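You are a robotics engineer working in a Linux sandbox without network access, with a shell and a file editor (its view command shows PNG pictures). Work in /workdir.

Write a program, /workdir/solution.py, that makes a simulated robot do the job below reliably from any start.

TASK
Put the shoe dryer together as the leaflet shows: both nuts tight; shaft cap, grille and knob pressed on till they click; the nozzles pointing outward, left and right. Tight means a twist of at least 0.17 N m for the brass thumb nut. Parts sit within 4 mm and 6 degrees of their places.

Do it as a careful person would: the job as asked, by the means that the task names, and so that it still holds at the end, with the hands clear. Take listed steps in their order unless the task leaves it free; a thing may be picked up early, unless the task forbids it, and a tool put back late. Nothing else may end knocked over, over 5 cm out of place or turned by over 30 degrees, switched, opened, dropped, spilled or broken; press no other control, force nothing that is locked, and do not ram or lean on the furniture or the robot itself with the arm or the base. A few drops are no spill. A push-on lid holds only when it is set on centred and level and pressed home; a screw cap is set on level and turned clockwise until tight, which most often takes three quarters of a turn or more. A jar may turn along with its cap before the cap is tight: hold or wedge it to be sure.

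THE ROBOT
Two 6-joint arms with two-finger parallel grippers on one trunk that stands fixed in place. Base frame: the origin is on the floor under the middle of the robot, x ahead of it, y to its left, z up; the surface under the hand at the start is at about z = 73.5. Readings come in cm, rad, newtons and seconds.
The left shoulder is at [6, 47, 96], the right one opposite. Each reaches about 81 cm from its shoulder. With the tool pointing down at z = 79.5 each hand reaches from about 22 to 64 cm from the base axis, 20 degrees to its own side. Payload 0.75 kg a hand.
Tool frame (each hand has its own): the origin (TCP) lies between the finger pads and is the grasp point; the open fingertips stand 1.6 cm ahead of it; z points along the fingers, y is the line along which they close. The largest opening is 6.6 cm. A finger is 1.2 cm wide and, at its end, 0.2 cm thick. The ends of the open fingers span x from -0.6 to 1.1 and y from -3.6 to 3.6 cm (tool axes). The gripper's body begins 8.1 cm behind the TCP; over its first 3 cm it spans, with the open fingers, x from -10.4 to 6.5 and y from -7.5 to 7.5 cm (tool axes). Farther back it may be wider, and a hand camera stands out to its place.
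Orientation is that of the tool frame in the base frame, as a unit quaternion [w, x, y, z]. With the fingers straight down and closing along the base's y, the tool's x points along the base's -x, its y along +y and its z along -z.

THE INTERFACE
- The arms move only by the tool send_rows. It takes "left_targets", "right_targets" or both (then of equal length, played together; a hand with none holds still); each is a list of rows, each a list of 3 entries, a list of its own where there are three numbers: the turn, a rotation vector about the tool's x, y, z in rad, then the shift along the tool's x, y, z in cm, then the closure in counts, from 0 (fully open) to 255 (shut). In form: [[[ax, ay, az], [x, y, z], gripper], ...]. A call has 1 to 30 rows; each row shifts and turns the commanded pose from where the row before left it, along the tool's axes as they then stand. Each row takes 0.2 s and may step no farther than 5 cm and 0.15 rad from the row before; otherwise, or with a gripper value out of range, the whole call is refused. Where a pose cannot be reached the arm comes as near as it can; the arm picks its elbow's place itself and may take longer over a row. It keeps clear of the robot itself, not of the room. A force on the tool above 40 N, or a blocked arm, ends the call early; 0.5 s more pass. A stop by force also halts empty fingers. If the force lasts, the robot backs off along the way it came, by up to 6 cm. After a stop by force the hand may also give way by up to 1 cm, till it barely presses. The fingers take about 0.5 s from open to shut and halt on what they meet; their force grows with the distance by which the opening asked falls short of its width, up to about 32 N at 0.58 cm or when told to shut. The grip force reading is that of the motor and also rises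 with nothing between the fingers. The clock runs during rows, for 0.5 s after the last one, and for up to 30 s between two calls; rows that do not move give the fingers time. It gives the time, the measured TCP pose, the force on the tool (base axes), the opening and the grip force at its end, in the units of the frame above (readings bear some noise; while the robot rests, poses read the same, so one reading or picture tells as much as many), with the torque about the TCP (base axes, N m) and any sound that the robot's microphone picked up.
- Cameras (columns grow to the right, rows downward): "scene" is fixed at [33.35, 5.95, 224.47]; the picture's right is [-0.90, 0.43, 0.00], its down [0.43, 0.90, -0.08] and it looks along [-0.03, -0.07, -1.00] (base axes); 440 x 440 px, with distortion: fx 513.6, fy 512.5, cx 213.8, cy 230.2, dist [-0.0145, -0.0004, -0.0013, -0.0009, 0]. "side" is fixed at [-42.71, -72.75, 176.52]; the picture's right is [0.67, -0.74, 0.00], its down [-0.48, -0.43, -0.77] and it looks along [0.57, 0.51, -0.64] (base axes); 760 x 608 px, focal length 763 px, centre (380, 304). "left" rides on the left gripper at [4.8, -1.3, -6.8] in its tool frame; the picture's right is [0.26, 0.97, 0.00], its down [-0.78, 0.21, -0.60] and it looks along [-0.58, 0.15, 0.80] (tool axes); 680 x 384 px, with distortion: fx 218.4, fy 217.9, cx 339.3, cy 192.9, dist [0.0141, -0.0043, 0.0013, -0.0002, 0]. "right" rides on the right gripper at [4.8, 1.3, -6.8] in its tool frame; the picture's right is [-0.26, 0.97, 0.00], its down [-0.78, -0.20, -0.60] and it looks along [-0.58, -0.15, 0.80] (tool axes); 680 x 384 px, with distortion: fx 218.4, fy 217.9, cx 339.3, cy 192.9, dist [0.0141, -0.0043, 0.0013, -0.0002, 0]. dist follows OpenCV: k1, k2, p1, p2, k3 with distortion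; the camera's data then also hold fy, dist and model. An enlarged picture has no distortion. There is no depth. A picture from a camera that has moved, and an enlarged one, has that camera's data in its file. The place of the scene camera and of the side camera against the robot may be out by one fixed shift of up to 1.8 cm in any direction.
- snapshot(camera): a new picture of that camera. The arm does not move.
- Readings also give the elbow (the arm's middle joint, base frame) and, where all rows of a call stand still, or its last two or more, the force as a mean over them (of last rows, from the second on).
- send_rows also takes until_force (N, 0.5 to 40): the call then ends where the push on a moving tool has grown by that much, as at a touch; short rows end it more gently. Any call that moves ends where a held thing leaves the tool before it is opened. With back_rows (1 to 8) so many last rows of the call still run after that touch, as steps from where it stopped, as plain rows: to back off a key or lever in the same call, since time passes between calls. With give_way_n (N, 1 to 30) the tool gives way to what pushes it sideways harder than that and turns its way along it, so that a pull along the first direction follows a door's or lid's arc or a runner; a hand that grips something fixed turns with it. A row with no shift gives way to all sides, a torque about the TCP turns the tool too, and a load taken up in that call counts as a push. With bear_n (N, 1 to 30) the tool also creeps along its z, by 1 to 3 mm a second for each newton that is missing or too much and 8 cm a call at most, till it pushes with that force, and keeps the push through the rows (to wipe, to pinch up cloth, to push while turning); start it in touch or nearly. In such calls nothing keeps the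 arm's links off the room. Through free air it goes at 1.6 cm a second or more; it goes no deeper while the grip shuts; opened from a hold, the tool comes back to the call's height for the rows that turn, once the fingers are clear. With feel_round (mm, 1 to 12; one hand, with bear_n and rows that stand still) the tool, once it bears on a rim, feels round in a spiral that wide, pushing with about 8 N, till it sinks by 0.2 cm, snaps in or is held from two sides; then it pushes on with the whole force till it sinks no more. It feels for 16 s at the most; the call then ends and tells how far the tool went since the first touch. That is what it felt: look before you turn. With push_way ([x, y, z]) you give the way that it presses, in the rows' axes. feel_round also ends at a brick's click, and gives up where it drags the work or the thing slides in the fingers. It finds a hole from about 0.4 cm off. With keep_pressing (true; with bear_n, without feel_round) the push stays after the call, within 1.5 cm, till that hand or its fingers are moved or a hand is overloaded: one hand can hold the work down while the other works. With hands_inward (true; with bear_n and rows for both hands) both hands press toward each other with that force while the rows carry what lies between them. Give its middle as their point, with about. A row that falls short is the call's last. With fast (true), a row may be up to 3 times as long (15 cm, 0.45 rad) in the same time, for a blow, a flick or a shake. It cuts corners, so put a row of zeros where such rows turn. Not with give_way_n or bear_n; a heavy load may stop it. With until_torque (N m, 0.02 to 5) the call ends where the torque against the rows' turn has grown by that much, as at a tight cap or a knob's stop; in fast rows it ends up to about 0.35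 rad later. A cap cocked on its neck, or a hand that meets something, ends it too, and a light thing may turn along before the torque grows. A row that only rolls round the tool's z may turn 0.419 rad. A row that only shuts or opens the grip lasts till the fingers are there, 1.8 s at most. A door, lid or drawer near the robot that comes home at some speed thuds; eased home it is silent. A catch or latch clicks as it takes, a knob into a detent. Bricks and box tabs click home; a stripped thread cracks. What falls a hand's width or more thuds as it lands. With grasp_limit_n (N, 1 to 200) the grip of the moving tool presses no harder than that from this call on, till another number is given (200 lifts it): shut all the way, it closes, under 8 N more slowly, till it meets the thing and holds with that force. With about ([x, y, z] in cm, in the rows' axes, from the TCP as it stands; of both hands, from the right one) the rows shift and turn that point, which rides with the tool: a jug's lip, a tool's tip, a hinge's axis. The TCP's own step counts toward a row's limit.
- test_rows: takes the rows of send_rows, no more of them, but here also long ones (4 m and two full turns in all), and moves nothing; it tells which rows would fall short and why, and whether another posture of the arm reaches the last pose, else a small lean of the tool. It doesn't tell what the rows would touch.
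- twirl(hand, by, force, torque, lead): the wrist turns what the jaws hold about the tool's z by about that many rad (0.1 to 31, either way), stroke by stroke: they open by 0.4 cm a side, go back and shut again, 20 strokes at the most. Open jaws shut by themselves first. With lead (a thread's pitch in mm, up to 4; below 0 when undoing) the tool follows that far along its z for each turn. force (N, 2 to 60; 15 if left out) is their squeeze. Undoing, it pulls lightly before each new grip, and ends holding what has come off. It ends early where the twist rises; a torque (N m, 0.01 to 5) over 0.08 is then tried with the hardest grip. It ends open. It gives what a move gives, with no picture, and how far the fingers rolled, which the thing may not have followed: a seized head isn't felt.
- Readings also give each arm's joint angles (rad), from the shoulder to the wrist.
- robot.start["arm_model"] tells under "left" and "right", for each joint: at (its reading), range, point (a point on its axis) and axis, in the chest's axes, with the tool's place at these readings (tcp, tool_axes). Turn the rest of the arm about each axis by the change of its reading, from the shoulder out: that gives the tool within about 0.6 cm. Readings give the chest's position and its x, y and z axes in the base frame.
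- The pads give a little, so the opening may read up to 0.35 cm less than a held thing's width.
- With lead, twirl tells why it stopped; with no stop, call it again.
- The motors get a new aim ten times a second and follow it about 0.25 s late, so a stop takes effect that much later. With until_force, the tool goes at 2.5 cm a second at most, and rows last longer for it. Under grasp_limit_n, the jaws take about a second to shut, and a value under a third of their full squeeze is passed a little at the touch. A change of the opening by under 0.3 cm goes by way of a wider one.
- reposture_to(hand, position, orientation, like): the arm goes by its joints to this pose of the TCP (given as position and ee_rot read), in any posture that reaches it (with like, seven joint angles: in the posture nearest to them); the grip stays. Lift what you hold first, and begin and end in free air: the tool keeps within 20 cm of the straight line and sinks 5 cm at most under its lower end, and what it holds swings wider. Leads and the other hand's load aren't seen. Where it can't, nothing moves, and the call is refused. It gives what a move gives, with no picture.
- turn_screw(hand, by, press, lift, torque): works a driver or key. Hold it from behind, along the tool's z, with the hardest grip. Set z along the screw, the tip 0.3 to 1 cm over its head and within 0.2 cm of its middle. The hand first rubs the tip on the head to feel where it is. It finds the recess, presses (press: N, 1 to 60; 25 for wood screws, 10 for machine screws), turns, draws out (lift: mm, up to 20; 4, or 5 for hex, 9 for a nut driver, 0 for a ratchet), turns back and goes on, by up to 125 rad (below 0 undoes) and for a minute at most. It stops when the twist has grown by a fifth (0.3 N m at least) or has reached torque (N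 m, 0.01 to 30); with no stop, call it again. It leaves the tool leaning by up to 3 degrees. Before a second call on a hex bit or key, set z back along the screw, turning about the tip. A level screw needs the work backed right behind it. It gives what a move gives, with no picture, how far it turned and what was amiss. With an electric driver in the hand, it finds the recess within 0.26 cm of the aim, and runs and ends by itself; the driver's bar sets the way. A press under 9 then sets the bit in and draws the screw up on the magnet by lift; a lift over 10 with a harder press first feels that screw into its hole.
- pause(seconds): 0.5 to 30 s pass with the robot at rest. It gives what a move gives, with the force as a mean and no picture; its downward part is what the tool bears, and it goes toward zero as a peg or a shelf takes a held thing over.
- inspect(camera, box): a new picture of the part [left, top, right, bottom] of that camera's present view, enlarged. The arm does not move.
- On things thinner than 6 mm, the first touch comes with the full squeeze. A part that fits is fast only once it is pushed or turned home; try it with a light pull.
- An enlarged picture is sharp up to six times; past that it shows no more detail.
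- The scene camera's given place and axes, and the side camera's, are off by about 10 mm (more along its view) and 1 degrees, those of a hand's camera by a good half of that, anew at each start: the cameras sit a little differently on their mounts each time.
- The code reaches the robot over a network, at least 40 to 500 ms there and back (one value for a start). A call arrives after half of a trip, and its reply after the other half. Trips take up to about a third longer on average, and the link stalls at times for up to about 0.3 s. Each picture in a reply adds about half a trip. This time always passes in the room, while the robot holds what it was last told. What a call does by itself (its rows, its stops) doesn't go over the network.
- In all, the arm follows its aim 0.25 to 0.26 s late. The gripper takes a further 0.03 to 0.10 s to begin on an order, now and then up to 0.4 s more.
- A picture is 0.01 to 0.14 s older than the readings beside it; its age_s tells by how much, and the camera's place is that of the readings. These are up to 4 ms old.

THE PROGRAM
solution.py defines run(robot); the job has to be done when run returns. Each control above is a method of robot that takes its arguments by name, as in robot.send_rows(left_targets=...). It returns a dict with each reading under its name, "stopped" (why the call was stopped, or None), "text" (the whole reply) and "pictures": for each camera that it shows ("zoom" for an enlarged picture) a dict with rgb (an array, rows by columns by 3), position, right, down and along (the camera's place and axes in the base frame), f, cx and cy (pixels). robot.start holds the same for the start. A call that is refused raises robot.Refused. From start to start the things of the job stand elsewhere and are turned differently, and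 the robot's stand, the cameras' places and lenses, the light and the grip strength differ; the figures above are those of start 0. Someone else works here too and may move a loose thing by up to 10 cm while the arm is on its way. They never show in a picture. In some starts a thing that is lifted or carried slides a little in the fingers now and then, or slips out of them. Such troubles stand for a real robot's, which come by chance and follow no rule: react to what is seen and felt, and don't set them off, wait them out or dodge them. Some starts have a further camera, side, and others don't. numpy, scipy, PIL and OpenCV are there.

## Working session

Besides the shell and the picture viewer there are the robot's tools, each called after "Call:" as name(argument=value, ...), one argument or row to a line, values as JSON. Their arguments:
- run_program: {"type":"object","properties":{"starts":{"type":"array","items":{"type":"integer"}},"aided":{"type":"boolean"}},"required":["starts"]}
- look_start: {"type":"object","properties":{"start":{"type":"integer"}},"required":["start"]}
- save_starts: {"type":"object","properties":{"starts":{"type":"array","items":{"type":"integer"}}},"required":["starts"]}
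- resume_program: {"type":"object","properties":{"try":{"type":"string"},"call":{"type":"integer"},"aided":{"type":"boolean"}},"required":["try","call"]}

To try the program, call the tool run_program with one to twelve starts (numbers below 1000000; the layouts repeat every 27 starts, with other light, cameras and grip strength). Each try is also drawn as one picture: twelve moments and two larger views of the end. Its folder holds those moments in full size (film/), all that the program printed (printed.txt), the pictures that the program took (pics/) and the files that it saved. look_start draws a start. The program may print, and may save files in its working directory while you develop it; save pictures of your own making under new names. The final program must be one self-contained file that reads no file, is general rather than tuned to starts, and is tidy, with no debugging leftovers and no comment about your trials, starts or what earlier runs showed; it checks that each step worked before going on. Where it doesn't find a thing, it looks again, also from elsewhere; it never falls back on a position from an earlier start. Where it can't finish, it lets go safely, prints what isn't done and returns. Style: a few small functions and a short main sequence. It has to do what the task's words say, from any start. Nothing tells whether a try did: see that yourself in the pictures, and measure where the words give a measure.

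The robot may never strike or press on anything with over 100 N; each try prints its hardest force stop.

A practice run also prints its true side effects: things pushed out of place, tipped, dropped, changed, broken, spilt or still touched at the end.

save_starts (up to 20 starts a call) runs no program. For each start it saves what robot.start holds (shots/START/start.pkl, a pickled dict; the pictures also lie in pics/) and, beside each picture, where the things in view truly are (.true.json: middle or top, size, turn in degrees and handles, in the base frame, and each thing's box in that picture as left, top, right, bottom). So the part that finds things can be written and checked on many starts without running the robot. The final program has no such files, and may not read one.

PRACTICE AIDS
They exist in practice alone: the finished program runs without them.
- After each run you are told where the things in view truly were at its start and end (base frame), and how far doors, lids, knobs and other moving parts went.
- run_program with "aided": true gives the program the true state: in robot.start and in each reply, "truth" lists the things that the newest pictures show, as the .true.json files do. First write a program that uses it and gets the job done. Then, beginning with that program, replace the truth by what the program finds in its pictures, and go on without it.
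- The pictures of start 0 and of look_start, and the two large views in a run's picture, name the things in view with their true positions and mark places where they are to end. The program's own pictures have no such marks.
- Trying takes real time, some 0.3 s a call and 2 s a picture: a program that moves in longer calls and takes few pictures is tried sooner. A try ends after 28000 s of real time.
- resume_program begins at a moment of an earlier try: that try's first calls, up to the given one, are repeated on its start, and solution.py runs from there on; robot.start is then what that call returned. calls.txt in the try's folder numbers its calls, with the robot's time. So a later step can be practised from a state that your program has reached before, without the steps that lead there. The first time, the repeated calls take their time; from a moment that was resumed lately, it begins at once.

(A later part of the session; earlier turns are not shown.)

```bash
cd /workdir; cat src/e_arm.py; cat src/j_hands.py
```

```text
# ---------------------------------------------------------------- moving and looking

OPEN = 6.6
STIFFNESS = np.array([300, 320, 170, 65, 65, 65]) * 100
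STRIDE = np.array([3.5, 3.5, 4, 4, 4, 5.5]) * DEG


class Trouble(Exception):
    """A step that did not work out; lost is a thing whose place is no longer known."""

    def __init__(self, text, lost=None):
        super().__init__(text)
        self.lost = lost


def closure_for(width):
    return round(255 * float(np.clip(1 - width / OPEN, 0, 1)))


def steps_between(a, b, size):
    count = max(1, math.ceil(np.max(np.abs(b - a) / size)))
    return [a + (b - a) * k / count for k in range(1, count + 1)]


def line(start, end, spacing):
    step = offset(end, start)
    count = max(1, math.ceil(norm(step[:3]) / spacing), math.ceil(norm(step[3:]) / 0.14))
    return [nudged(start, step * k / count, start[:3, 3]) for k in range(1, count + 1)]


def zoom_box(view, middle, radius):
    """The part of a view that holds a ball, or None where enlarging gains little."""
    half = max(radius * view.f / max(view.local(middle)[2], 1), view.size[1] / 12) * view.size / view.size[1]
    if half[1] > 0.4 * view.size[1]:
        return None
    at = np.clip(view.pixels(middle), half, view.size - 1 - half)
    return [int(v) for v in np.round(np.r_[at - half, at + half])]


class Arm:
    """One arm. Poses given to it and by it are true ones; joint angles are as read."""

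    def __init__(self, robot, side, calibration, bench):
        self.robot, self.side, self.calibration, self.bench = robot, side, calibration, bench
        self.chain, self.lens = calibration.chains[side], robot.start["pictures"][side]
        self.lag, self.stiction = np.zeros(6), np.array([0.13, 1.2, 0.3, 0.15, 0.22, 0.15]) * DEG
        self.closure, self.load, self.held, self.match, self.balks, self.snapped = 0, None, None, 0.0, 0, False
        self.note(robot.start)

    def note(self, reply):
        self.reply = reply
        self.q = self.chain.joints(read_pose(reply, self.side))
        self.width = reply[self.side + "_grip_width"]
        self.force = np.array(reply[self.side + "_contact_force"])
        self.twist = -np.dot(reply[self.side + "_moment"], self.chain.tool(self.q)[:3, 2])
        for sound in re.findall("snap|click|pop", " ".join(re.findall("heard:.*", reply["text"]))):
            self.snapped = sound != "pop"
            self.bench.hear(self.snapped, self.tool()[:3, 3])
        if self.load:
            self.load.T = self.tool() @ self.held

    def calm(self):
        """The upward force that is read now, as far as friction can account for it."""
        return min(self.force[2], 3)

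    def tool(self, q=None):
        q = self.q if q is None else q
        return self.chain.tool(q + self.calibration.errors(self.side, q))

    def joints_for(self, T):
        q = self.chain.joints(T)
        return q - self.calibration.errors(self.side, q - self.calibration.errors(self.side, q))

    def send(self, aims, **options):
        """Send the commanded poses that follow the present one as rows."""
        rows, last = [], self.chain.tool(self.q + self.lag)
        for aim in aims:
            for T in line(last, aim, 4.5):
                step, last = inv(last) @ T, T
                rows.append([turn_of(step[:3, :3]).tolist(), step[:3, 3].tolist(), self.closure])
        for k in range(0, len(rows), 30):
            if self.play_rows(rows[k:k + 30], **options):
                break
        return self.reply["stopped"]

    def play_rows(self, rows, **options):
        self.note(self.robot.send_rows(**{self.side + "_targets": rows}, **options))
        if self.load and self.width < min(0.8 * GRIPS[self.load.kind].width - 0.45, 2.0):
            thing, self.load, self.lag = self.load, None, np.zeros(6)
            raise Trouble(f"the {thing.kind} is not in the fingers", thing)
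        return self.reply["stopped"]

    def play(self, q):
        """How far each joint's aim has to lead before friction lets it follow."""
        lever = norm(self.chain.links(q)[1][:2] - self.chain.shoulder[:2])
        return self.stiction * (1, 0.23 + 0.0154 * lever, 1, 1, 1, 1)

    def follow(self, path, **options):
        """Go through these joint angles, leading each joint by its play."""
        lag, last, run, aims = self.lag, self.q, np.zeros(6), [self.chain.tool(self.q + self.lag)]
        for q in path:
            run, play = np.where(run * (q - last) >= 0, run, 0) + q - last, self.play(q)
            lag = lag.clip(-play, play)
            lag = lag + (np.sign(run) * play - lag) * np.clip(abs(run) / (0.12 * DEG) - 0.3, 0, 1)
            aims.append(self.chain.tool(q + lag))
            last = q
        stopped = self.send(aims[1:], **options)
        if stopped and "row's line" not in self.reply["text"]:
            self.lag = np.zeros(6)
        elif stopped:
            way = unit(aims[-1][:3, 3] - aims[-2][:3, 3])
            here = self.chain.tool(self.q)[:3, 3]
            aim = min(aims[1:], key=lambda T: norm(T[:3, 3] - here))
            self.lag = self.chain.joints(shifted(aim, way * (way @ (here - aim[:3, 3])))) - self.q
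        else:
            reversed_ = (abs(run) > 1.5 * DEG) & (self.lag * np.sign(run) < -0.6 * play)
            self.stiction += 0.15 * reversed_ * np.clip((last - self.q) * np.sign(run), -self.stiction, 0.5 * DEG)
            self.lag = np.where(abs(run) > DEG, lag, np.clip(last + lag - self.q, -play, play))
        return stopped

    def lead(self, change):
        """Change the joints' aims by this much."""
        aim = self.q + self.lag + change
        self.lag = np.zeros(6) if self.send([self.chain.tool(aim)]) else aim - self.q

    def nudge(self, step, pivot):
        self.lead(self.joints_for(nudged(self.tool(), step, pivot)) - self.joints_for(self.tool()))

    def bear(self, force, point):
        """One step toward bearing on a point of the tool with this force and no other."""
        self.lead(0.7 * self.chain.levers(self.q, point) @ (self.force - force) / STIFFNESS)

    def relax(self):
        self.lead(-self.lag)

    def glide(self, T, spacing=2.0, **options):
        return self.follow([self.joints_for(P) for P in line(self.tool(), T, spacing)], **options)

    def swing(self, T):
        return self.follow(steps_between(self.q, self.joints_for(T), STRIDE))

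    def pivoted(self, q, point, place):
        """These joint angles, with the wrist bent to bring a point of the tool over a place."""
        levers = self.chain.levers(q, point)[3:5, :2]
        return q + np.r_[0, 0, 0, np.linalg.solve(levers.T, (place - carry(self.tool(q), point))[:2]), 0]

    def sweep(self, spin, point, place, **options):
        """Turn the last joint to this angle while the wrist keeps a point of the tool over a place."""
        path = steps_between(self.q, np.r_[self.q[:5], spin], 0.131)
        return self.follow([self.pivoted(q, point, place) for q in path], **options)

    def ease(self, T, force):
        """Go straight to T unless something holds the tool back; tell how far is left."""
        for _ in range(4):
            before = norm((T - self.tool())[:3, 3])
            stopped = self.glide(T, 0.5, until_force=force)
            left = norm((T - self.tool())[:3, 3])
            print("   ease", round(before, 2), "left", round(left, 2), self.force, str(stopped)[:40])  #dbg
            if left < 0.2 or stopped and before - left < 0.25:
                break
        return left

    def grip(self, width):
        self.closure = closure_for(width)
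        self.play_rows([[[0, 0, 0], [0, 0, 0], self.closure]] * 2)

    def hulls(self, q):
        """Solids that stand for the hand and the arm."""
        elbow, wrist, tool = self.chain.links(q)
        hulls = [hull.moved(tool) for hull in finger_hulls(self.width, 0.5) + PALM_HULLS]
        for a, b in ((self.chain.shoulder, elbow), (elbow, wrist)):
            hulls += rod(5, -4, norm(b - a) + 4).moved(pose(a, between(UP, b - a))).hulls
        return hulls

    def camera(self):
        return self.calibration.camera(self.side, self.q)

    def look(self, middle=None, radius=None, kind=View):
        """The hand camera's whole view, or the enlarged part round a ball."""
        height, width = self.lens["rgb"].shape[:2]
        box = None if middle is None else zoom_box(Lens(self.lens, self.camera()), middle, radius)
        picture = self.robot.inspect(camera=self.side, box=box or [0, 0, width, height])["pictures"]["zoom"]
        fingers = finger_hulls(self.width + 0.3 * bool(self.load), 0.1)
        return kind(picture, self.camera(), [hull.moved(self.tool()) for hull in fingers])

    def find_fingers(self):
        """Measure how the camera sits on the hand."""
        for radius, reach, depths in ((99, 1.5, np.arange(-5, 6) * 0.5), (3.5, 0.2, [0])):
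            shape, tool = finger_edges(self.width), self.tool()
            view = self.look(carry(tool, (0, 0, 1)), radius)
            view.blockers = []
            fits = [locate(shape, [view], shifted(tool, d * view.camera[:3, 2]), doubt(0.6, 0.8), reach) for d in depths]
            fit = refine(shape, [view], max(fits, key=lambda f: f.score).T, tool, doubt(0.6, 0.8))
            print(self.side, "fingers", round(fit.score, 2), offset(fit.T, tool, (0, 0, 1.6))[:3])  #dbg
            if fit.score < 0.66:
                return False
            self.calibration.see_fingers(self.side, view, fit)
        return True


# ---------------------------------------------------------------- picking up and putting on

TIGHT_TWIST = 0.2
TOUCHES = {"nozzle": 1, "filter": 3, "grille": 3}
ATTEMPTS = {"nozzle": 10, "lid": 3}
THREAD_ANGLE = 39.0


def unspun(kind, T, like):
    """A round thing's pose T, turned about its axis to be nearest to another."""
    return pose(T[:3, 3], between(like[:3, 2], T[:3, 2]) @ like[:3, :3]) if kind in ROUND else T


def hover_over(thing, tool):
    """The tool drawn back till its fingertips are clear of the thing."""
    return backed(tool, 3.6 - carry(inv(tool) @ thing.T, thing.shape.corners)[:, 2].min())


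def belief(view, thing, fit):
    """How well a fit is borne out; a nozzle must also show its colour."""
    points = carry(fit.T, thing.shape.body)
    red, _, blue = view.sample(view.rgb, view.pixels(points)[None])[0].T + 5.0
    orange = (red > 2.1 * blue)[view.free(points)]
    share = orange.mean() if thing.kind == "nozzle" and len(orange) > 5 else 1
    return fit.score * (fit.count >= 40) * min(1, share / 0.75)


def other_ways(bench, thing, T):
    """Poses that a thing seen poorly at T may have instead: a nozzle turned, a small part
    toppled, a tube cocked on its spigot."""
    if thing.kind in SMALL and not thing.slot:
        foot = carry(thing.T, thing.shape.corners)[:, 2].min() - TABLE
        ways = [np.eye(4)] + [flat(0, 0, 0, a * DEG) @ tipped(down) for down in FALLEN[thing.kind] for a in range(0, 360, 30)]
        return [resting(thing.kind, pose(carry(T, thing.shape.middle)) @ S @ pose(-thing.shape.middle), foot) for S in ways]
    if thing.kind == "nozzle" and T[2, 2] > 0.9:
        return [T @ flat(0, 0, 0, a * DEG) for a in range(20, 360, 20)]
    leans = [about_z(a * DEG)[0] * lean * DEG for lean in (10, 20) for a in range(0, 360, 45)]
    cocked = [nudged(thing.T, np.r_[0, 0, 0, lean], carry(thing.T, SPIGOT * UP)) for lean in leans]
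    return cocked if "tube" in thing.kind and bench.on_housing(thing) else []


def track(cell, arm, thing, reach, tilt=None, guesses=()):
    """Measure a resting thing's pose from close by; tell whether it was seen."""
    view = cell.screened(arm.look(thing.middle(), thing.shape.radius + reach), thing)
    tilt = tilt or (8 if thing.kind == "nozzle" else 0.7 if thing.T[2, 2] > 0.9 else 2)
    unsure, nearer = doubt((2, 2, 0.3), (tilt, tilt, 15)), unit(view.eye - thing.middle())
    fits = [locate(thing.shape, [view], T, unsure, 0.4) for T in guesses]
    for depth in 0, 0.7, -0.7:
        fits.append(locate(thing.shape, [view], shifted(thing.T, depth * nearer), unsure, reach))
        if fits[-1].score > 0.55:
            break
    fit = max(fits, key=lambda fit: belief(view, thing, fit) + 0.04 * (fit in fits[:len(guesses)]))
    if belief(view, thing, fit) < 0.6:
        others = [locate(thing.shape, [view], T, unsure, 0.8, 1) for T in other_ways(cell.bench, thing, fit.T)]
        fit = max([fit] + others, key=lambda f: belief(view, thing, f) + 0.08 * (f is fit))
    print("  track", thing.kind, round(belief(view, thing, fit), 2), fit.count, round(fit.score, 2), offset(fit.T, thing.T)[:3], offset(fit.T, thing.T)[3:] / DEG)  #dbg
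    show(view, (thing.shape, fit.T))  #dbg
    if belief(view, thing, fit) < 0.37:
        return False
    thing.T = unspun(thing.kind, fit.T, thing.T)
    return True


def swung(arm, angles):
    """The load's poses after turning about the pads by these angles."""
    tool = arm.tool()
    return [nudged(arm.load.T, np.r_[0, 0, 0, a * DEG * tool[:3, 1]], carry(tool, PADS)) for a in angles]


def likeliest(fit, rivals, margin, toll):
    """A fit, unless a rival beats it by a margin and a toll for each radian between them."""
    return max([fit] + rivals, key=lambda f: f.score * min(1, f.count / (0.8 * fit.count + 1)) + margin * (f is fit)
               - toll * norm(offset(f.T, fit.T)[3:]))


def fit_load(arm, view, reach):
    """The load's pose in a view. A filter is seen edge-on, where the score hardly shows that it has turned."""
    thing, shape, axes = arm.load, arm.load.shape, arm.tool()[:3, :3]
    slips, swings = (0, -5, 5, -10, 10, -16, 16, -23, 23, -30, 30), range(40, 330, 12) if thing.kind in TOP_HEAVY else ()
    if thing.kind == "filter":
        fit = locate(shape, [view], thing.T, doubt((0.2, 0.08, 0.1), 1, axes))
        rivals = [locate(shape, [view], T, doubt((0.35, 0.1, 0.35), (1.5, 5, 1.5), axes)) for T in swung(arm, slips)]
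        fit, good = likeliest(fit, rivals, 0.1, 0.2), 0.36
    else:
        fit, good = locate(shape, [view], thing.T, doubt((0.4, 0.15, 0.3), (2, 3, 3), axes), reach), max(0.5, 0.85 * arm.match)
    for least, angles in (good, slips), (0.41, swings):
        if fit.score < least:
            rivals = [locate(shape, [view], T, doubt((1, 0.2, 1), 5, axes), 1.5, 1) for T in swung(arm, angles)]
            fit = likeliest(fit, rivals, 0.08, 0.5 * (thing.kind in SMALL))
    return fit


def check_hold(cell, arm, view=None, reach=0.6):
    """Measure how the load sits in the fingers; tell by what angle it has turned in them."""
    thing, before = arm.load, arm.load.T
    view = cell.screened(copy.copy(view or arm.look(thing.middle(), thing.shape.radius + 0.6)), thing)
    fit = fit_load(arm, view, reach)
    print("  hold", round(fit.score, 2), fit.count, arm.width, offset(inv(arm.tool()) @ fit.T, arm.held) * np.r_[1, 1, 1, [1 / DEG] * 3])  #dbg
    show(view, (thing.shape, fit.T))  #dbg
    if fit.score > 0.3:
        thing.T = unspun(thing.kind, fit.T, before)
        arm.held, arm.match = inv(arm.tool()) @ thing.T, fit.score
< truncated lines 305-363 >
...(tools, lift), terrain, opening(kind))
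        if cost.min() < np.inf:
            return tools[cost.argmin()]
    return tools[norm(arm.chain.wrist(tools), axis=1).argmin()]


def goal_for(cell, slot, like):
    """The slot's pose, in the one of its equal turns that is nearest to another pose."""
    goals = [cell.bench.housing.T @ slot.place @ flat(0, 0, 0, a) for a in (0, math.pi * (slot.kind == "filter"))]
    return unspun(slot.kind, min(goals, key=lambda T: norm(T - like)), like)


def tube_under(cell, slot):
    """The tube that a nozzle's slot lies on."""
    return next(cell.bench.fitted(tube) for tube in SLOTS["tube"] if norm((tube.place - slot.place)[:2, 3]) < 1)


def sight_seat(cell, arm, slot):
    """The slot's pose and the load's, measured in one enlarged view."""
    goal = goal_for(cell, slot, arm.load.T)
    rim = raised(goal, slot.rim - slot.place[2, 3])[:3, 3]
    view = arm.look((rim + arm.load.middle()) / 2, arm.load.shape.radius + 1.5 + norm(rim - arm.load.middle()) / 2)
    check_hold(cell, arm, view, 0.3)
    if slot.kind == "nozzle":
        base = tube_under(cell, slot)
        shape, view, unsure, reach = base.shape, cell.screened(view, base), doubt((0.4, 0.4, 0.15), 0.7), 0.8
    else:
        base, (shape, view), unsure, reach = cell.bench.housing, cell.landmark(view), doubt((0.15, 0.15, 0.05), 0.2), 0.3
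    fit = locate(shape, [view], base.T, unsure, reach)
    seen = unspun(base.kind, fit.T, base.T) @ inv(base.T) @ goal if fit.score > 0.3 else goal
    print("  seat", round(fit.score, 2), fit.count, offset(seen, goal)[:3], "load off", offset(arm.load.T, seen) * np.r_[1, 1, 1, [1 / DEG] * 3])  #dbg
    show(view, (shape, fit.T))  #dbg
    if fit.count > 150 and fit.score < 0.2 and slot.kind not in ("nozzle", "lid"):
        raise Trouble(f"the seat of the {slot.kind} is not where it was")
    if fit.count > 100 and fit.score < 0.35 and slot.kind == "nozzle":
        raise Trouble(f"the {base.kind} is not on its spigot", base)
    return seen


def poise(cell, arm, slot, height):
    """Bring the load this high over its slot; tell the slot's pose as it is seen from there."""
    goal = sight_seat(cell, arm, slot)
    for _ in range(3):
        arm.glide(raised(goal, height) @ inv(arm.held), 0.7)
        goal = sight_seat(cell, arm, slot)
        if norm((goal - arm.load.T)[:2, 3]) < 0.7:
            break
    return goal


class Hunch:
    """Where to try next for a seat, beside the place at which it was seen along a line of sight."""

    def __init__(self, sight, kind):
        steps = np.linspace(-0.8, 0.8, 41)
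        self.spots, self.aim = np.stack(np.meshgrid(steps, steps), -1).reshape(-1, 2), np.zeros(2)
        error, self.capture = (0.3, 0.3) if kind == "nozzle" else (0.09, 0.16)
        spread = error ** 2 * np.eye(2) + 0.25 ** 2 * np.outer(sight[:2], sight[:2])
        self.odds = (1 + (self.spots @ inv(spread) * self.spots).sum(1) / 4) ** -3

    def rule_out(self, spot):
        far = norm(self.spots - spot, axis=1) / self.capture
        self.odds *= 1 - 0.6 * np.exp(-far ** 2)
        self.aim = self.spots[np.argmax(self.odds * np.exp(-far / 3))]


def creep(arm, goal, lift, calm, hunch):
    """Lower the load in small steps, steering it over its seat and feeling round; tell whether it went in.
    A nozzle is not slid about, since its tube would rock along."""
    kind, touches, aim = arm.load.kind, 0, hunch.aim
    inside = -0.7 if kind in TOP_HEAVY else -0.4
    for step in range(45):
        miss, push = offset(goal, arm.load.T), arm.force[2] - calm
        height = -miss[2] - lift
        print("     ", step, -miss[:2], round(height, 2), arm.force, miss[3:] / DEG, aim)  #dbg
        if arm.snapped or height < inside:
            return arm.snapped or norm(miss[:2]) < 0.9
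        jammed = (touches or push > 5) and norm(arm.force[:2]) > 15 or push > 9 and height > 0.6
        if jammed or touches > TOUCHES.get(kind, 14):
            break
        if push > 5 and height < 0.6:
            inside, touches = inside if touches or kind in TOP_HEAVY else height - 0.22, touches + 1
            hunch.rule_out(-miss[:2])
            aim = aim if kind == "nozzle" else hunch.aim
        aside, tilt = miss[:2] + aim, miss[3:] - np.clip(miss[3:], -0.6 * DEG, 0.6 * DEG)
        over = touches or height < -0.1 or norm(aside) < 0.08 + 0.004 * step + 0.5 * max(height - 0.2, 0)
        sink = np.interp(push, (2, 5, 8, 11), (-max(0.14, 0.3 * height), -0.04, 0, 0.1)) if over else 0
        arm.nudge(np.r_[0.7 * aside, sink, 0.4 * tilt], arm.load.T[:3, 3])
    return kind in SNAPPING and height < (0.2 if kind == "grille" else -0.2)


def lower(arm, point, level, calm):
    """Take a point of the tool straight down till it clicks or bears on something at about this level."""
    goal = np.r_[carry(arm.tool(), point)[:2], level]
    for _ in range(20):
        miss = goal - carry(arm.tool(), point)
        print("   lower", -miss, arm.force)  #dbg
        if arm.snapped or arm.force[2] - calm > 5 or miss[2] > 0.8:
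            break
        aside = 0.7 * (miss[:2] - np.clip(miss[:2], -0.12, 0.12))
        arm.nudge(np.r_[aside, np.clip(0.4 * miss[2], -0.6, -0.15), 0, 0, 0], carry(arm.tool(), point))


def press(cell, arm, level, lift, calm):
    """Push the load down till it clicks or sits; tell whether it is in."""
    thing = arm.load
    if thing.kind == "filter" and check_hold(cell, arm) > 3 * DEG:
        return False
    lower(arm, arm.held[:3, 3], level, calm)
    for force in range(6, 18 if thing.kind in SNAPPING else 8 if thing.kind in TOP_HEAVY else 14, 2):
        if arm.snapped or thing.kind not in SNAPPING and thing.T[2, 3] < level + 0.25:
            break
        arm.bear(force * UP, arm.held[:3, 3])
        print("   press", force, round(thing.T[2, 3] - level, 2), arm.force, arm.lag / DEG)  #dbg
    if arm.snapped:
        return True
    check_hold(cell, arm)
    print("   in", round(thing.T[2, 3] - level, 2), thing.T[:3, 2])  #dbg
    upright = angle_between(thing.T[:3, 2], UP) < 5 * DEG
    return upright and -0.5 < thing.T[2, 3] - level < np.clip(0.45, 0.33 * lift, 0.6 * lift)


def let_go(cell, arm):
    """Open as wide as there is room, and draw back. The least pull would undo a click, so that push stays on."""
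    thing, arm.load = arm.load, None
    if not arm.snapped:
        arm.relax()
    arm.grip(roomy_opening(cell, thing, arm.tool(), [1.1] if thing.kind == "cap" else (1.1, 1.5, 2.0, 2.6)))
    arm.glide(hover_over(thing, arm.tool()), 1.0)
    thing.fast = arm.snapped and thing.kind in SNAPPING


def put_down(cell, arm, goal):
    thing, tool = arm.load, tool_for(cell, arm, goal)
    goal, arm.snapped = tool @ arm.held, False
    cell.travel(arm, raised(tool, 3))
    check_hold(cell, arm)
    calm = arm.calm()
    arm.glide(raised(goal, 1) @ inv(arm.held), 1.0, until_force=10)
    lower(arm, arm.held[:3, 3], goal[2, 3], calm)
    if thing.T[2, 3] > goal[2, 3] + 1 + arm.balks ** 2:
        arm.balks += 1
        raise Trouble(f"something keeps the {thing.kind} off the table")
    let_go(cell, arm)
    if not track(cell, arm, thing, 1.5):
        raise Trouble(f"the {thing.kind} did not stay where it was put", thing)


def insert(cell, arm, slot):
    """Bring the load to its slot and put it in."""
    lift, hunch = slot.rim - slot.place[2, 3], None
    for attempt in range(ATTEMPTS.get(slot.kind, 7)):
        above = raised(tool_for(cell, arm, cell.bench.housing.T @ slot.place), lift + 3)
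        if not attempt or norm((above - arm.tool())[:3, 3]) > 1.5:
            cell.travel(arm, above)
        if slot.kind != "lid" and not cell.keep_sight(arm):
            continue
        goal, calm = poise(cell, arm, slot, lift + 0.8), arm.calm()
        hunch = hunch or Hunch(unit((goal - arm.camera())[:3, 3]), slot.kind)
        cell.calibration.doubt_housing(0.1, 0.2 * DEG)
        if creep(arm, goal, lift, calm, hunch) and press(cell, arm, goal[2, 3], lift, calm):
            return
        arm.glide(raised(arm.tool(), goal[2, 3] + lift + 3 - arm.load.T[2, 3]), 0.7)
    raise Trouble(f"the {slot.kind} does not go in", tube_under(cell, slot) if slot.kind == "nozzle" else None)


def confirm(cell, arm, thing, slot):
    """Look at a thing that should be in its slot, and note it as fitted if it is; tell whether it was seen."""
    if slot.kind != "lid":
        cell.sight_housing(arm, 3)
    goal = goal_for(cell, slot, thing.T)
    guesses = [goal @ flat(0, 0, 0, a * DEG) for a in ((0, -10, 10, -22, 22) if slot.kind == "nozzle" else [0])]
    if not thing.fast and not track(cell, arm, thing, 1.0, 2.5, guesses):
        return False
    goal = goal_for(cell, slot, thing.T)
    miss = offset(thing.T, goal, thing.shape.middle)
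    print("  FINAL", thing.kind, thing.fast, miss * np.r_[1, 1, 1, [1 / DEG] * 3])  #dbg
    sits = norm(miss[:2]) < 0.8 and miss[2] < 0.5 and abs(miss[3:]).max() < 4.5 * DEG
    if thing.fast or sits:
        thing.slot, thing.T = slot, goal
    elif norm(miss[:2]) < 0.8:
        thing.T[2, 3] = max(thing.T[2, 3], goal[2, 3])
    return True


def mount(cell, arm, slot):
    """Fit the load into its slot, let go and see that it sits."""
    thing = arm.load
    insert(cell, arm, slot)
    let_go(cell, arm)
    if not confirm(cell, arm, thing, slot):
        raise Trouble(f"the {thing.kind} is not to be seen in its place", thing)
    if not thing.slot:
        raise Trouble(f"the {thing.kind} does not sit right")


def push_home(cell, thing):
    """Press a seated part with the shut fingertips till it clicks."""
    top, before = thing.shape.corners[:, 2].max(), thing.T
    arm, tool = cell.approach(gazes(carry(thing.T, top * UP), [0]) @ pose(-TIPS), 0, thing)
    if not cell.keep_sight(arm):
        return
    arm.glide(raised(thing.T @ inv(before) @ tool, 1), 0.7)
    arm.glide(raised(thing.T @ inv(before) @ tool, 0.7))
    arm.snapped = False
    lower(arm, TIPS, thing.T[2, 3] + top, arm.calm())
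    for force in range(6, 32, 2):
        if not arm.snapped:
            arm.bear(force * UP, TIPS)
            print("   push", force, carry(arm.tool(), TIPS) - carry(thing.T, top * UP), arm.force)  #dbg
    arm.relax()
    arm.glide(raised(arm.tool(), 3), 1.0)
    thing.fast = arm.snapped
    if not thing.fast:
        thing.slot = None
        raise Trouble(f"the {thing.kind} does not click")


def nut_pose(cell, nut):
    """Where a nut should be on its stud after the turns that it has had."""
    return raised(goal_for(cell, nut.slot, nut.T), -THREAD * min(1, nut.turned / THREAD_ANGLE))


def wrench(arm, place, idle):
    """Twist on in small steps with the hardest grip, stopping if the fingers slip; tell the twist that the nut stood."""
    arm.grip(0)
    arm.bear(8 * UP, PADS)
    aim, width, peak, firm = arm.q, arm.width, 0.0, arm.q[5]
    for _ in range(14):
        print("    wrench", round(arm.q[5], 3), "twist", round(arm.twist, 2), "idle", round(idle, 2), arm.force, arm.width)  #dbg
        twist = arm.twist - max(idle, 0.02)
        peak, firm = max(peak, twist), firm if peak > 0.15 else arm.q[5]
        slipping = peak > 0.15 and twist < peak - 0.08 or arm.q[5] > firm + 0.2 or abs(arm.width - width) > 0.08
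        if peak > 0.26 or slipping:
            break
        last, aim = aim, arm.pivoted(aim + np.eye(6)[5] * (0.1 if twist < 0.13 else 0.05), PADS, place)
        arm.lead(aim - last)
    return peak


def stroke(arm, nut, angle):
    """Grip the nut, turn it by up to this angle and open; tell whether it proved tight.
    Bearing down on it starts the thread and keeps the housing from turning along."""
    arm.relax()
    place, first = nut.T[:3, 3], arm.q[5]
    arm.sweep(first + 0.1, PADS, place)
    idle, stopped = arm.twist, None
    arm.grip(2.0)
    if arm.width > 2.2:
        arm.bear(4 * UP, PADS)
        stopped = arm.sweep(first + angle, PADS, place, until_torque=0.1)
    print("   stroke", round(nut.turned, 1), "twist", round(arm.twist, 2), "idle", round(idle, 2), arm.force, arm.width, arm.lag / DEG, str(stopped)[:150])  #dbg
    tight = "torque" in (stopped or "") and wrench(arm, place, idle) > TIGHT_TWIST
    nut.turned += arm.q[5] - first - 0.1
    arm.relax()
    arm.grip(3.8)
    return tight


def tighten(cell, nut):
    """Run a nut down in strokes till it proves tight twice in a row."""
    top, nut.T, proofs = goal_for(cell, nut.slot, nut.T), nut_pose(cell, nut), 0
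    cost, side, tool, angle = cell.bench.strokes(top, cell.bench.terrain(nut))
    if cost == np.inf:
        raise Trouble("no hand gets over the nut")
    print("TIGHTEN", side, round(cost, 1), angle, tool[:3, 2])  #dbg
    arm = cell.use(side)
    reach_for(cell, arm, nut, tool)
    first = arm.q[5]
    for _ in range(math.ceil(46 / angle) + 8):
        proofs = proofs + 1 if stroke(arm, nut, angle) else 0
        arm.sweep(first, PADS, nut.T[:3, 3])
        if proofs == 2 or not track(cell, arm, nut, 0.5):
            break
        centred = shifted(tool, (nut.T - top)[:3, 3] * (1, 1, 0))
        print("   nut", offset(nut.T, nut_pose(cell, nut))[:3], "tool", offset(arm.tool(), centred, PADS) * np.r_[1, 1, 1, [1 / DEG] * 3])  #dbg
        for _ in range(3):
            if norm(offset(arm.tool(), centred, PADS) * (1, 1, 1, 7, 7, 7)) > 0.4:
                arm.glide(centred, 0.5)
    arm.glide(hover_over(nut, arm.tool()), 1.0)
    cell.calibration.doubt_housing(0.3, 1 * DEG)
    cell.sight_housing(arm, 3)
    seat = raised(goal_for(cell, nut.slot, nut.T), -THREAD)
    if not track(cell, arm, nut, 1.0, 0.7, [seat]):
        raise Trouble("the nut is not on its stud", nut)
    print("  TIGHT", proofs, round(nut.turned, 1), offset(nut.T, seat)[:3])  #dbg
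    nut.fast = proofs == 2 and (nut.T[2, 3] < seat[2, 3] + 0.4 or nut.turned > 0.85 * THREAD_ANGLE)
    nut.T = seat
    if not nut.fast:
        raise Trouble("the nut is not tight yet")


def tug(cell, site):
    """Slide the housing to the site by one of its walls."""
    housing = cell.bench.housing
    site = pose(site[:3, 3], housing.T[:3, :3])
    move = cell.bench.tugs(site, cell.bench.terrain())
    if move.cost == np.inf:
        raise Trouble("no hand gets at the housing's wall")
    arm, grip = cell.use(move.side), inv(housing.T) @ move.pick
    arm.closure = closure_for(2.2)
    cell.travel(arm, backed(move.pick, 5))
    if not cell.keep_sight(arm):
        raise Trouble("the housing is not where it was")
    arm.glide(backed(housing.T @ grip, 3))
    if arm.ease(housing.T @ grip, 8) < 0.7:
        arm.grip(0)
        grip = inv(housing.T) @ arm.tool()
        arm.glide(site @ grip, 1.0)
        print("  tugged", offset(arm.tool(), site @ grip) * np.r_[1, 1, 1, [1 / DEG] * 3], arm.force, arm.reply["stopped"])  #dbg
        arm.relax()
        cell.calibration.doubt_housing(1.5, 6 * DEG, arm.tool() @ inv(grip))
        cell.shift_housing(cell.calibration.housing())
        arm.grip(2.2)
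    arm.glide(backed(arm.tool(), 5))
    cell.study_housing(move.side)
```

```bash
cd /workdir; cat src/k_job.py; cat src/i_cell.py
```

```text
# ---------------------------------------------------------------- the job

def carry_out(cell, move):
    if move.cost == np.inf:
        raise Trouble("there is no way to get at the part")
    print("MOVE", move.thing.kind, move.side, bool(move.slot), round(move.cost, 1), move.pick[:3, 3], move.pick[:3, 2], move.goal[:3, 3])  #dbg
    arm = cell.use(move.side)
    if move.slot and move.slot.kind == "lid":
        cell.travel(arm, raised(move.goal @ inv(move.thing.T) @ move.pick, 5))
        cell.keep_sight(arm)
    if not reach_for(cell, arm, move.thing, move.pick):
        return
    pick(cell, arm, move.thing)
    if move.slot:
        mount(cell, arm, move.slot)
    else:
        put_down(cell, arm, move.goal)


def free_hands(cell):
    """Set down whatever is held."""
    for arm in cell.arms.values():
        if arm.load:
            put_down(cell, arm, cell.bench.parking(arm.load, arm.chain, arm.held))
        elif arm.width < 1.5:
            arm.grip(1.8)


def look_for_lost(cell, thing, slot):
    """Look from close by for a thing that was lost: in its slot, on the housing and, if it is small, on the table."""
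    bench, place, slot, thing.slot = cell.bench, thing.middle(), thing.slot or slot, None
    bench.things = [other for other in bench.things if other is not thing]
    bench.strays.add(thing.kind)
    high = thing.T[2, 3] > TABLE + 0.3
    over = high and box_gaps(bench.housing.T, place[None, :2])[0] < 2
    if over and slot and slot.kind == thing.kind:
        thing.T = goal_for(cell, slot, thing.T)
        if confirm(cell, cell.peer(thing.middle(), np.array([6, 9, 13]) + thing.shape.radius), thing, slot):
            return bench.things.append(thing)
    if thing.kind == "lid":
        cell.find_lid()
    elif over or high and thing.kind in SMALL:
        level = FEET + (DECK if bench.fitted(SLOTS["lid"][0]) else 0.55)
        arm = cell.peer(np.r_[place[:2], TABLE + level * over], (14, 18, 24))
        if not (over and cell.scan(arm, thing.kind, (bench.housing.middle(), 15), level)) and thing.kind in SMALL:
            cell.scan(arm, thing.kind, (place, 15))


def recover(cell, lost, slot, afresh):
    """After trouble: empty the hands, and find out where everything is."""
    free_hands(cell)
    if any(thing.slot for thing in lost):
        cell.follow_housing(cell.overview())
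    while lost:
        look_for_lost(cell, lost.pop(), slot)
    cell.take_stock(afresh)


def persist(cell, step, done, slot=None):
    """Repeat a step till it is done."""
    troubles, lost, shaken = 0, [], False
    for _ in range(30):
        try:
            if shaken:
                recover(cell, lost, slot, troubles % 3 == 0)
            if done():
                return
            shaken = False
            cell.bench.furnish()
            step()
        except Trouble as trouble:
            print("Trouble:", trouble)
            troubles, shaken = troubles + 1, True
            lost += [trouble.lost] if trouble.lost else []
            cell.bench.failed += [cell.arms[cell.busy].tool()] if cell.busy else []
            if troubles > 11:
                raise
    raise Trouble("the parts keep being in each other's way")


def bring_in_reach(cell):
    """Clear a way and slide the housing to where the arms can do every step."""
    bench = cell.bench
    for kind in GRIPS:
        for _ in range(bench.missing(kind)):
            cell.search(kind)
    site = bench.best_site()
    bench.reserved = bench.swept(site)
    print("SITE", bench.housing.T[:3, 3], site[:3, 3])  #dbg

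    def step():
        way = [thing for thing in bench.loose() if bench.in_path(site, carry(thing.T, thing.shape.corners))]
        carry_out(cell, cheapest(bench.aside(thing, []) for thing in way)) if way else tug(cell, site)

    persist(cell, step, lambda: norm((bench.housing.T - site)[:2, 3]) < 1.5)
    bench.reserved = []


def is_done(bench, slot):
    thing = bench.fitted(slot)
    return thing is not None and (thing.fast or slot.kind not in SNAPPING + ("nut",))


def fill(cell, slot):
    """Get a slot's part in and fast, after seeing to any of an earlier step that has come loose."""
    earlier = itertools.takewhile(lambda slots: all(other is not slot for other in slots), SLOTS.values())
    earlier = list(itertools.chain(*earlier))

    def step():
        for other in earlier:
            if not is_done(cell.bench, other):
                return fill(cell, other)
        if cell.bench.fitted(slot):
            return (tighten if slot.kind == "nut" else push_home)(cell, cell.bench.fitted(slot))
        if not cell.bench.loose(slot.kind):
            cell.take_stock()
        if not cell.bench.loose(slot.kind):
            cell.search(slot.kind)
        move = cell.bench.next_move(slot)
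        carry_out(cell, move)
        if move.slot is not slot:
            move.thing.slot = None

    persist(cell, step, lambda: is_done(cell.bench, slot), slot)
    print("== done", slot.kind, "call", cell.robot.n, "cpu", round(time.process_time()), "wall", round(time.time() - T0))  #dbg


def review(cell):
    """See from above that no nozzle has been brushed since it was put on; look closer at any that seems so."""
    bench, view = cell.bench, cell.overview()
    housing = cell.fit_housing(view, bench.housing.T, 0, ON_TABLE).T
    for slot in SLOTS["nozzle"]:
        nozzle, T = bench.fitted(slot), housing @ slot.place
        view.blockers = [hull for thing in bench.things if thing is not nozzle for hull in thing.hulls()]
        fit = locate(nozzle.shape, [view], T, doubt((1, 1, 0.1), (1, 1, 15)), 1.0)
        print("  REVIEW", round(fit.score, 2), offset(fit.T, T) * np.r_[1, 1, 1, [1 / DEG] * 3])  #dbg
        if fit.score < 0.25 or abs(offset(fit.T, T)[5]) > 4 * DEG:
            look_for_lost(cell, nozzle, slot)
            fill(cell, slot)


def stand_down(cell):
    """Leave the hands empty and clear, as far as that can be done."""
    for step in (free_hands, free_hands, lambda cell: cell.use(None)):
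        try:
            step(cell)
        except (Trouble, ValueError, cell.robot.Refused) as trouble:
            print("Trouble:", trouble)


def run(robot):
    cell = Cell(robot)
    try:
        cell.start()
        save(cell, "survey")  #dbg
        bring_in_reach(cell)
        for slots in SLOTS.values():
            for slot in cell.bench.in_order(slots):
                fill(cell, slot)
        review(cell)
    except (Trouble, ValueError, robot.Refused) as trouble:
        import traceback; traceback.print_exc(file=sys.stdout)  #dbg
        print("Stopped:", trouble)
    stand_down(cell)
    undone = [slot.kind for slot in ALL_SLOTS if not is_done(cell.bench, slot)]
    print("Not done: " + ", ".join(undone) if undone else "The shoe dryer is put together.")


# ---------------------------------------------------------------- looking round and getting about

ON_TABLE = doubt((3, 3, 0.05), (0.1, 0.1, 6))


def mosaic(robot, name):
    """A fixed camera's view at three times its size, put together from enlarged parts."""
    height, width = robot.start["pictures"][name]["rgb"].shape[:2]
    w, h = width // 3 + 2, height // 3 + 2
    tiles = [robot.inspect(camera=name, box=[u, v, u + w, v + h])["pictures"]["zoom"]
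             for u in (0, (width - w) // 2, width - w) for v in (0, (height - h) // 2, height - h)]
    whole = dict(tiles[0], rgb=np.zeros((3 * height, 3 * width, 3), np.uint8), f=3 * robot.start["pictures"][name]["f"])
    whole["cx"], whole["cy"] = (tiles[0][c] * whole["f"] / tiles[0]["f"] for c in ("cx", "cy"))
    for tile in tiles:
        k = whole["f"] / tile["f"]
        place = np.array([[k, 0, whole["cx"] - k * tile["cx"]], [0, k, whole["cy"] - k * tile["cy"]]])
        cv2.warpAffine(tile["rgb"], place, (3 * width, 3 * height), whole["rgb"], cv2.INTER_LINEAR, cv2.BORDER_TRANSPARENT)
    return whole


def gazes(target, distances):
    """Tool poses that point at a place from above."""
    return np.array([pose(target, about_z(way * DEG) @ about_y(lean * DEG) @ about_z(spin * DEG) @ DOWNWARD) @ pose((0, 0, -far))
                     for far in distances for lean in (0, 15, 30, 45) for way in range(0, 360 if lean else 1, 30)
                     for spin in range(0, 360, 30)])


class Cell:
    """The robot at its bench."""

    def __init__(self, robot):
        self.robot, self.calibration = robot, Calibration(robot.start)
        self.bench, self.busy, self.edge = Bench(self.calibration.chains), None, None
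        self.arms = {side: Arm(robot, side, self.calibration, self.bench) for side in SIDES}

    def rest_pose(self, arm):
        """A pose aside, or farther back where the arm would hide much of the table from the scene camera."""
        eye, table = self.calibration.mounts["scene"][:3, 3], table_grid(3, (20, 70), (-51, 52)).reshape(-1, 3)
        near, far = (pose((x, math.copysign(y, arm.chain.shoulder[1]), 106), DOWNWARD) for x, y in ((24, 66), (2, 80)))
        hidden = [np.any([hull.hides(table, eye) for hull in arm.hulls(arm.chain.joints(T))], 0).mean() for T in (near, far)]
        return far if hidden[0] > hidden[1] + 0.015 else near

    def use(self, side):
        """Hand out one arm, with the other out of its way; with no side, both are."""
        if self.busy not in (None, side):
            self.travel(self.arms[self.busy], self.rest_pose(self.arms[self.busy]))
        self.busy = side
        return self.arms.get(side)

    def rising(self, arm, T, height):
        """Joint angles from T upward, drawn in where the arm's reach ends."""
        path = []
        for rise in np.arange(2, height + 1, 2):
            P = raised(T, rise)
            wrist = arm.chain.wrist(P)
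            if wrist[2] > 48:
                break
            most = math.sqrt(max(58.5, norm(arm.chain.wrist(T))) ** 2 - wrist[2] ** 2)
            path.append(arm.joints_for(shifted(P, np.r_[wrist[:2] * min(0, most / norm(wrist[:2]) - 1), 0])))
        return path

    def travel(self, arm, T):
        """Go to T up, across and down, by the roomiest way."""
        terrain = self.bench.terrain(arm.load)
        points = hand_points(round(arm.width, 1))
        if arm.load:
            points = np.r_[points, carry(arm.held, np.r_[arm.load.shape.corners, arm.load.shape.edges[::6, :3]])]

        def risk(path, spare):
            if not path:
                return 0
            tools = np.array([arm.tool(q) for q in path])
            room = terrain.clearance(carry_all(tools, points) - spare * UP)
            room[terrain.clearance(arm.chain.forearm(tools)) < 2.6] = -1
            return np.where(room < 0, 50, 1 / (room + 0.2) - 0.26).sum() + 0.03 * len(path)

        ups, downs = ([[q] + self.rising(arm, P, h) for h in (0, 4, 8, 12, 18, 24)]
                      for q, P in ((arm.q, arm.tool()), (arm.joints_for(T), T)))
        ups, downs = ([(risk(path[1:], 0), path) for path in paths] for paths in (ups, downs))
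        ways = []
        for (up_risk, up), (down_risk, down) in itertools.product(ups, downs):
            across = steps_between(up[-1], down[-1], STRIDE)
            ways.append((up_risk + down_risk + risk(up[-1:] + across, 2.5), up[1:] + across + down[-2::-1]))
        cost, path = min(ways, key=lambda way: way[0])
        print("  travel", arm.side, T[:3, 3], "risk", round(cost, 1), len(path))  #dbg
        stopped = arm.follow(path)
        if stopped:
            raise Trouble(f"the {arm.side} arm was stopped: {stopped}")

    def screened(self, view, *without):
        """The view, knowing what else stands in it."""
        view.blockers = view.blockers + [hull for t in self.bench.things if t not in without for hull in t.hulls()]
        return view

    def shift_housing(self, T):
        """Take T as the housing's pose; what is fitted goes with it."""
        change = T @ inv(self.bench.housing.T)
        for thing in self.bench.things:
            if thing.slot or thing.kind == "housing":
                thing.T = change @ thing.T

    def landmark(self, view):
        """The shape that the housing shows by now, and the view to see it in."""
        lid = [thing for thing in self.bench.all("lid") if thing.slot]
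        return SHAPES["closed housing" if lid else "housing"], self.screened(view, self.bench.housing, *lid)

    def fit_housing(self, view, T, reach, unsure):
        """The housing's pose in a view: near T or, failing that, up to reach cm away."""
        shape, view = self.landmark(view)
        fit = locate(shape, [view], T, unsure, 1.0)
        if fit.score < 0.5 and reach:
            fits = [refine(shape, [view], S, S, unsure) for _, S in distinct(view.best_slides(shape, T, reach), 6)]
            fit = max([fit] + fits, key=lambda f: f.score * (f.count > 0.6 * fit.count) + 0.04 * (f is fit))
        print("  housing", round(fit.score, 2), fit.count, offset(fit.T, T)[:3], offset(fit.T, T)[3:] / DEG)  #dbg
        show(view, (shape, fit.T))  #dbg
        return fit

    def sight_housing(self, arm, reach):
        """Improve the calibration and the housing's place from the hand camera's view; tell how
        far off the housing was: not at all where too little of it shows, endlessly where it is gone."""
        view, T = arm.look(), self.bench.housing.T
        fit = self.fit_housing(view, T, reach, doubt(0.7, 1) if self.calibration.settled else doubt(3, 5))
        if fit.count < 100 or fit.score < 0.35:
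            return np.inf if fit.count > 200 else 0.0
        self.calibration.see_housing(arm.side, arm.q, view, fit)
        self.shift_housing(self.calibration.housing())
        arm.note(arm.reply)
        return norm(offset(fit.T, T) * (1, 1, 1, 10, 10, 10))

    def study_housing(self, side):
        """Look at the whole housing in postures that differ widely, till two views agree."""
        arm, offs = self.use(side), []
        for _ in range(6):
            tools = gazes(carry(self.bench.housing.T, (0, 0, 4)), (20, 25))
            spins = arm.chain.joints(tools)[:, 5]
            cost = efforts(arm.chain, raised(tools, -6), self.bench.terrain(arm.load), OPEN)
            cost += arm.chain.strain(tools) + 0.5 * abs(spins - arm.q[5])
            cost += sum(3 * np.exp(-((spins - spin) / 0.9) ** 2) for spin, _ in offs)
            self.travel(arm, tools[cost.argmin()])
            offs.append((arm.q[5], self.sight_housing(arm, 12)))
            if len(offs) > 1 and 0 < offs[-1][1] < 0.8:
                return
        raise Trouble(f"the {side} hand's camera does not find the housing")

    def keep_sight(self, arm):
        """Tell whether the housing is where it was; if not, go and find it anew."""
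        steady = self.sight_housing(arm, 3) < 1.2
        if not steady:
            self.study_housing(arm.side)
        return steady

    def overview(self):
        """The scene camera's view, with the arms out of it."""
        self.use(None)
        blockers = PLATFORM.hulls + [hull for arm in self.arms.values() for hull in arm.hulls(arm.q)]
        view = Survey(mosaic(self.robot, "scene"), self.calibration.camera("scene"), blockers)
        view.edge = self.edge = self.edge or view.table_edge()
        view.ghosts = self.bench.ghosts
        view.dump = dict(rgb=view.rgb, f=view.f, cx=view.centre[0], cy=view.centre[1])  #dbg
        return view

    def calibrate(self):
        """Find the housing, and tune the cameras and both arms on it."""
        self.calibration.forget()
        self.bench.things = []
        for arm in self.arms.values():
            arm.find_fingers()
        view = self.overview()
        T = next(iter(view.take("housing", 1)), None)
        if T is None:
            T = self.search("housing").T
        self.calibration.doubt_housing(0, 0, T)
        view.blockers = []
        self.calibration.see_housing("scene", None, view, refine(SHAPES["housing"], [view], T, T, doubt(1, 1)))
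        self.bench.things = [Thing("housing", T)]
        for side in reversed(SIDES):
            self.study_housing(side)
        self.calibration.settled = True

    def follow_housing(self, view):
        """Find the housing again from above, by its lid if it has swung round; tell whether it has moved."""
        T = self.bench.housing.T
        fits = [self.fit_housing(view, T, 12, ON_TABLE)]
        if fits[0].score < 0.35 and self.bench.fitted(SLOTS["lid"][0]):
            high = copy.deepcopy(view)
            high.level = FEET + RIM
            fits += [self.fit_housing(view, flat(*lid[:2, 3], T[2, 3], yaw_of(lid)), 3, ON_TABLE)
                     for lid in high.take("lid", 1, (T[:3, 3], 20))]
        fit = max(fits, key=lambda fit: fit.score)
        change = offset(fit.T, T)
        moved = fit.score > 0.25 and (norm(change[:2]) > 0.8 or abs(change[5]) > 2 * DEG)
        if moved:
            self.calibration.doubt_housing(1.0, 2 * DEG, fit.T)
            self.shift_housing(self.calibration.housing())
        return moved

    def take_stock(self, afresh=False):
        """Find the loose things that have left their places, or all afresh; tell whether the housing is where it was."""
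        bench, view = self.bench, self.overview()
        former = [thing for thing in bench.loose() if not bench.aloft(thing)]
        bench.things = [thing for thing in bench.things if thing not in former]
        moved = self.follow_housing(view)
        view.claim([hull for thing in bench.things if thing.kind not in ("rack", "stand") for hull in thing.hulls()])
        stayed = [thing for thing in former if not (afresh or thing.kind == "lid" or view.belies(thing))]
        view.claim([hull for thing in stayed for hull in thing.hulls()])
        bench.things += stayed
        for kind in list(KINDS)[1:]:
            if bench.missing(kind):
                bench.things += [Thing(kind, T) for T in view.take(kind, bench.missing(kind))]
            if kind == "lid":
                view.claim_backdrop()
        for thing in sorted(former, key=lambda t: view.free(carry(t.T, t.shape.body)).mean()):
            if bench.missing(thing.kind) and all(norm(thing.middle() - t.middle()) > 2.5 for t in bench.all(thing.kind)):
                bench.things.append(thing)
        bench.furnish()
        audit(self, view)  #dbg
        view.claim([hull for thing in bench.things for hull in thing.hulls()])
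        bench.ground, bench.table = view.clutter(bench.grid)
        return not moved

    def start(self):
        """Take the arms aside, calibrate on a housing that stays put meanwhile, and find the parts."""
        for arm in self.arms.values():
            arm.swing(raised(arm.tool(), 6))
            arm.swing(self.rest_pose(arm))
        for _ in range(3):
            self.calibrate()
            if self.take_stock():
                break

    def approach(self, tools, width, *without):
        """Bring a hand, opened this wide, a little over the handiest of these poses; tell the arm and that pose."""
        terrain = self.bench.terrain(*without)
        costs = {side: efforts(arm.chain, tools, terrain, width) + arm.chain.strain(raised(tools, 3))
                 + 0.5 * (side != self.busy) for side, arm in self.arms.items()}
        side = min(costs, key=lambda side: costs[side].min())
        if costs[side].min() == np.inf:
            raise Trouble("no hand gets to the place")
        arm, tool = self.use(side), tools[costs[side].argmin()]
        arm.closure = closure_for(width)
        self.travel(arm, raised(tool, 3))
        return arm, tool

    def peer(self, place, distances):
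        """Bring a hand's camera over a place; tell the arm."""
        return self.approach(gazes(place - 3 * UP, distances) @ pose((distances[0] / 5, 0, 0)), OPEN)[0]

    def scan(self, arm, kind, near, level=0.0):
        """Look for one more thing of this kind in the hand camera's view, at a level over the table."""
        view = self.screened(arm.look(kind=Survey), *[t for t in self.bench.things if level and t.kind in ("housing", "lid")])
        view.claim(view.blockers)
        view.edge, view.level, view.ghosts, view.strays = self.edge, level, self.bench.ghosts, self.bench.strays
        found = [Thing(kind, T) for T in view.take(kind, 1, near)]
        for thing in found:
            rest = resting(kind, thing.T, level or None)
            thing.T = view.grounded(kind, thing.T, rest) if rest[2, 3] > thing.T[2, 3] else thing.T
        show(view, *[(t.shape, t.T) for t in found])  #dbg
        self.bench.things += found
        self.bench.furnish()
        return found

    def find_lid(self):
        """Find a lid that may have come down on other things: roughly from above, then from close by."""
        above, shape, guesses = self.overview(), SHAPES["lid"], []
        above.level = 3
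        for T in above.take("lid", 1):
            self.bench.things.append(Thing("lid", raised(T, 3)))
            view = self.peer(T[:3, 3] + 3 * UP, (20, 24, 28)).look(kind=Survey)
            lid, view.level = self.bench.things.pop(), above.level
            for roll, pitch, foot in itertools.product(range(-30, 31, 10), range(-24, 25, 6), (0, 2, 4, 6.2, 8)):
                attitude = pose(axes=about_z(yaw_of(T)) @ turn(np.array([roll, pitch, 0]) * DEG))
                guesses += view.best_shifts(shape, above.grounded("lid", T, resting("lid", attitude, foot)), 2.0, 1)
            fits = [refine(shape, [view], S, S, doubt(2, 8)) for _, S in distinct(guesses, 40)]
            fit = view.facing("lid", max(fits, key=lambda fit: fit.score * min(1, fit.count / 300), default=Fit(T)))
            print("  LID", round(fit.score, 2), fit.count, fit.T[:3, 3], fit.T[:3, 2], yaw_of(fit.T) / DEG, "rough", T[:3, 3])  #dbg
            show(view, (shape, fit.T))  #dbg
            if fit.score > 0.35:
                lid.T = fit.T
                self.bench.things.append(lid)

    def search(self, kind):
        """Go over the whole table with the hands' cameras for a thing that the fixed one does not show."""
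        for x, y in [(32, 0), (34, 24), (34, 46), (56, 36), (56, 10), (56, -16), (56, -42), (34, -50), (34, -26)]:
            place = np.array([x, y, TABLE])
            for thing in self.scan(self.peer(place, (18, 24, 30)), kind, (place, 24)):
                return thing
        raise Trouble(f"no {kind} is to be seen")
```

```bash
cd /workdir; tail -30 runs/037_start265/log.txt | cut -c1-250; ls runs/037_start265; tail -20 runs/037_start265/printed.txt | cut -c1-250
```

```text
     [o007] c43
  travel left [30.4 46.  91.5] risk 0.4 12
     [o008] c45
  travel left [52.4 36.  91.5] risk 0.5 14
     [o009] c47
  travel left [54.2  17.67 90.08] risk 0.4 11
     [o010] c49
  travel left [48.71  0.23 97.92] risk 0.2 6
     [o011] c51
  travel left [ 24.  66. 106.] risk 0.9 27
  travel right [ 52.4 -42.   91.5] risk 0.6 16
     [o012] c54
  travel right [ 30.4 -50.   91.5] risk 0.5 13
     [o013] c56
  travel right [ 30.4 -26.   91.5] risk 0.5 14
     [o014] c58
  travel right [ 24. -66. 106.] risk 0.9 25
Traceback (most recent call last):
  File "solution.py", line 2657, in run
    try: f(robot)
         ~^^^^^^^
  File "solution.py", line 2670, in run
    bring_in_reach(cell)
    ~~~~~~~~~~~~~~^^^^^^
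  File "solution.py", line 2525, in bring_in_reach
    cell.search(kind)
    ~~~~~~~~~~~^^^^^^
  File "solution.py", line 1959, in search
    raise Trouble(f"no {kind} is to be seen")
<run_path>.Trouble: no grille is to be seen
calls.txt
film
film.png
log.txt
o
over0.pkl
pics
printed.txt
solution.py
```

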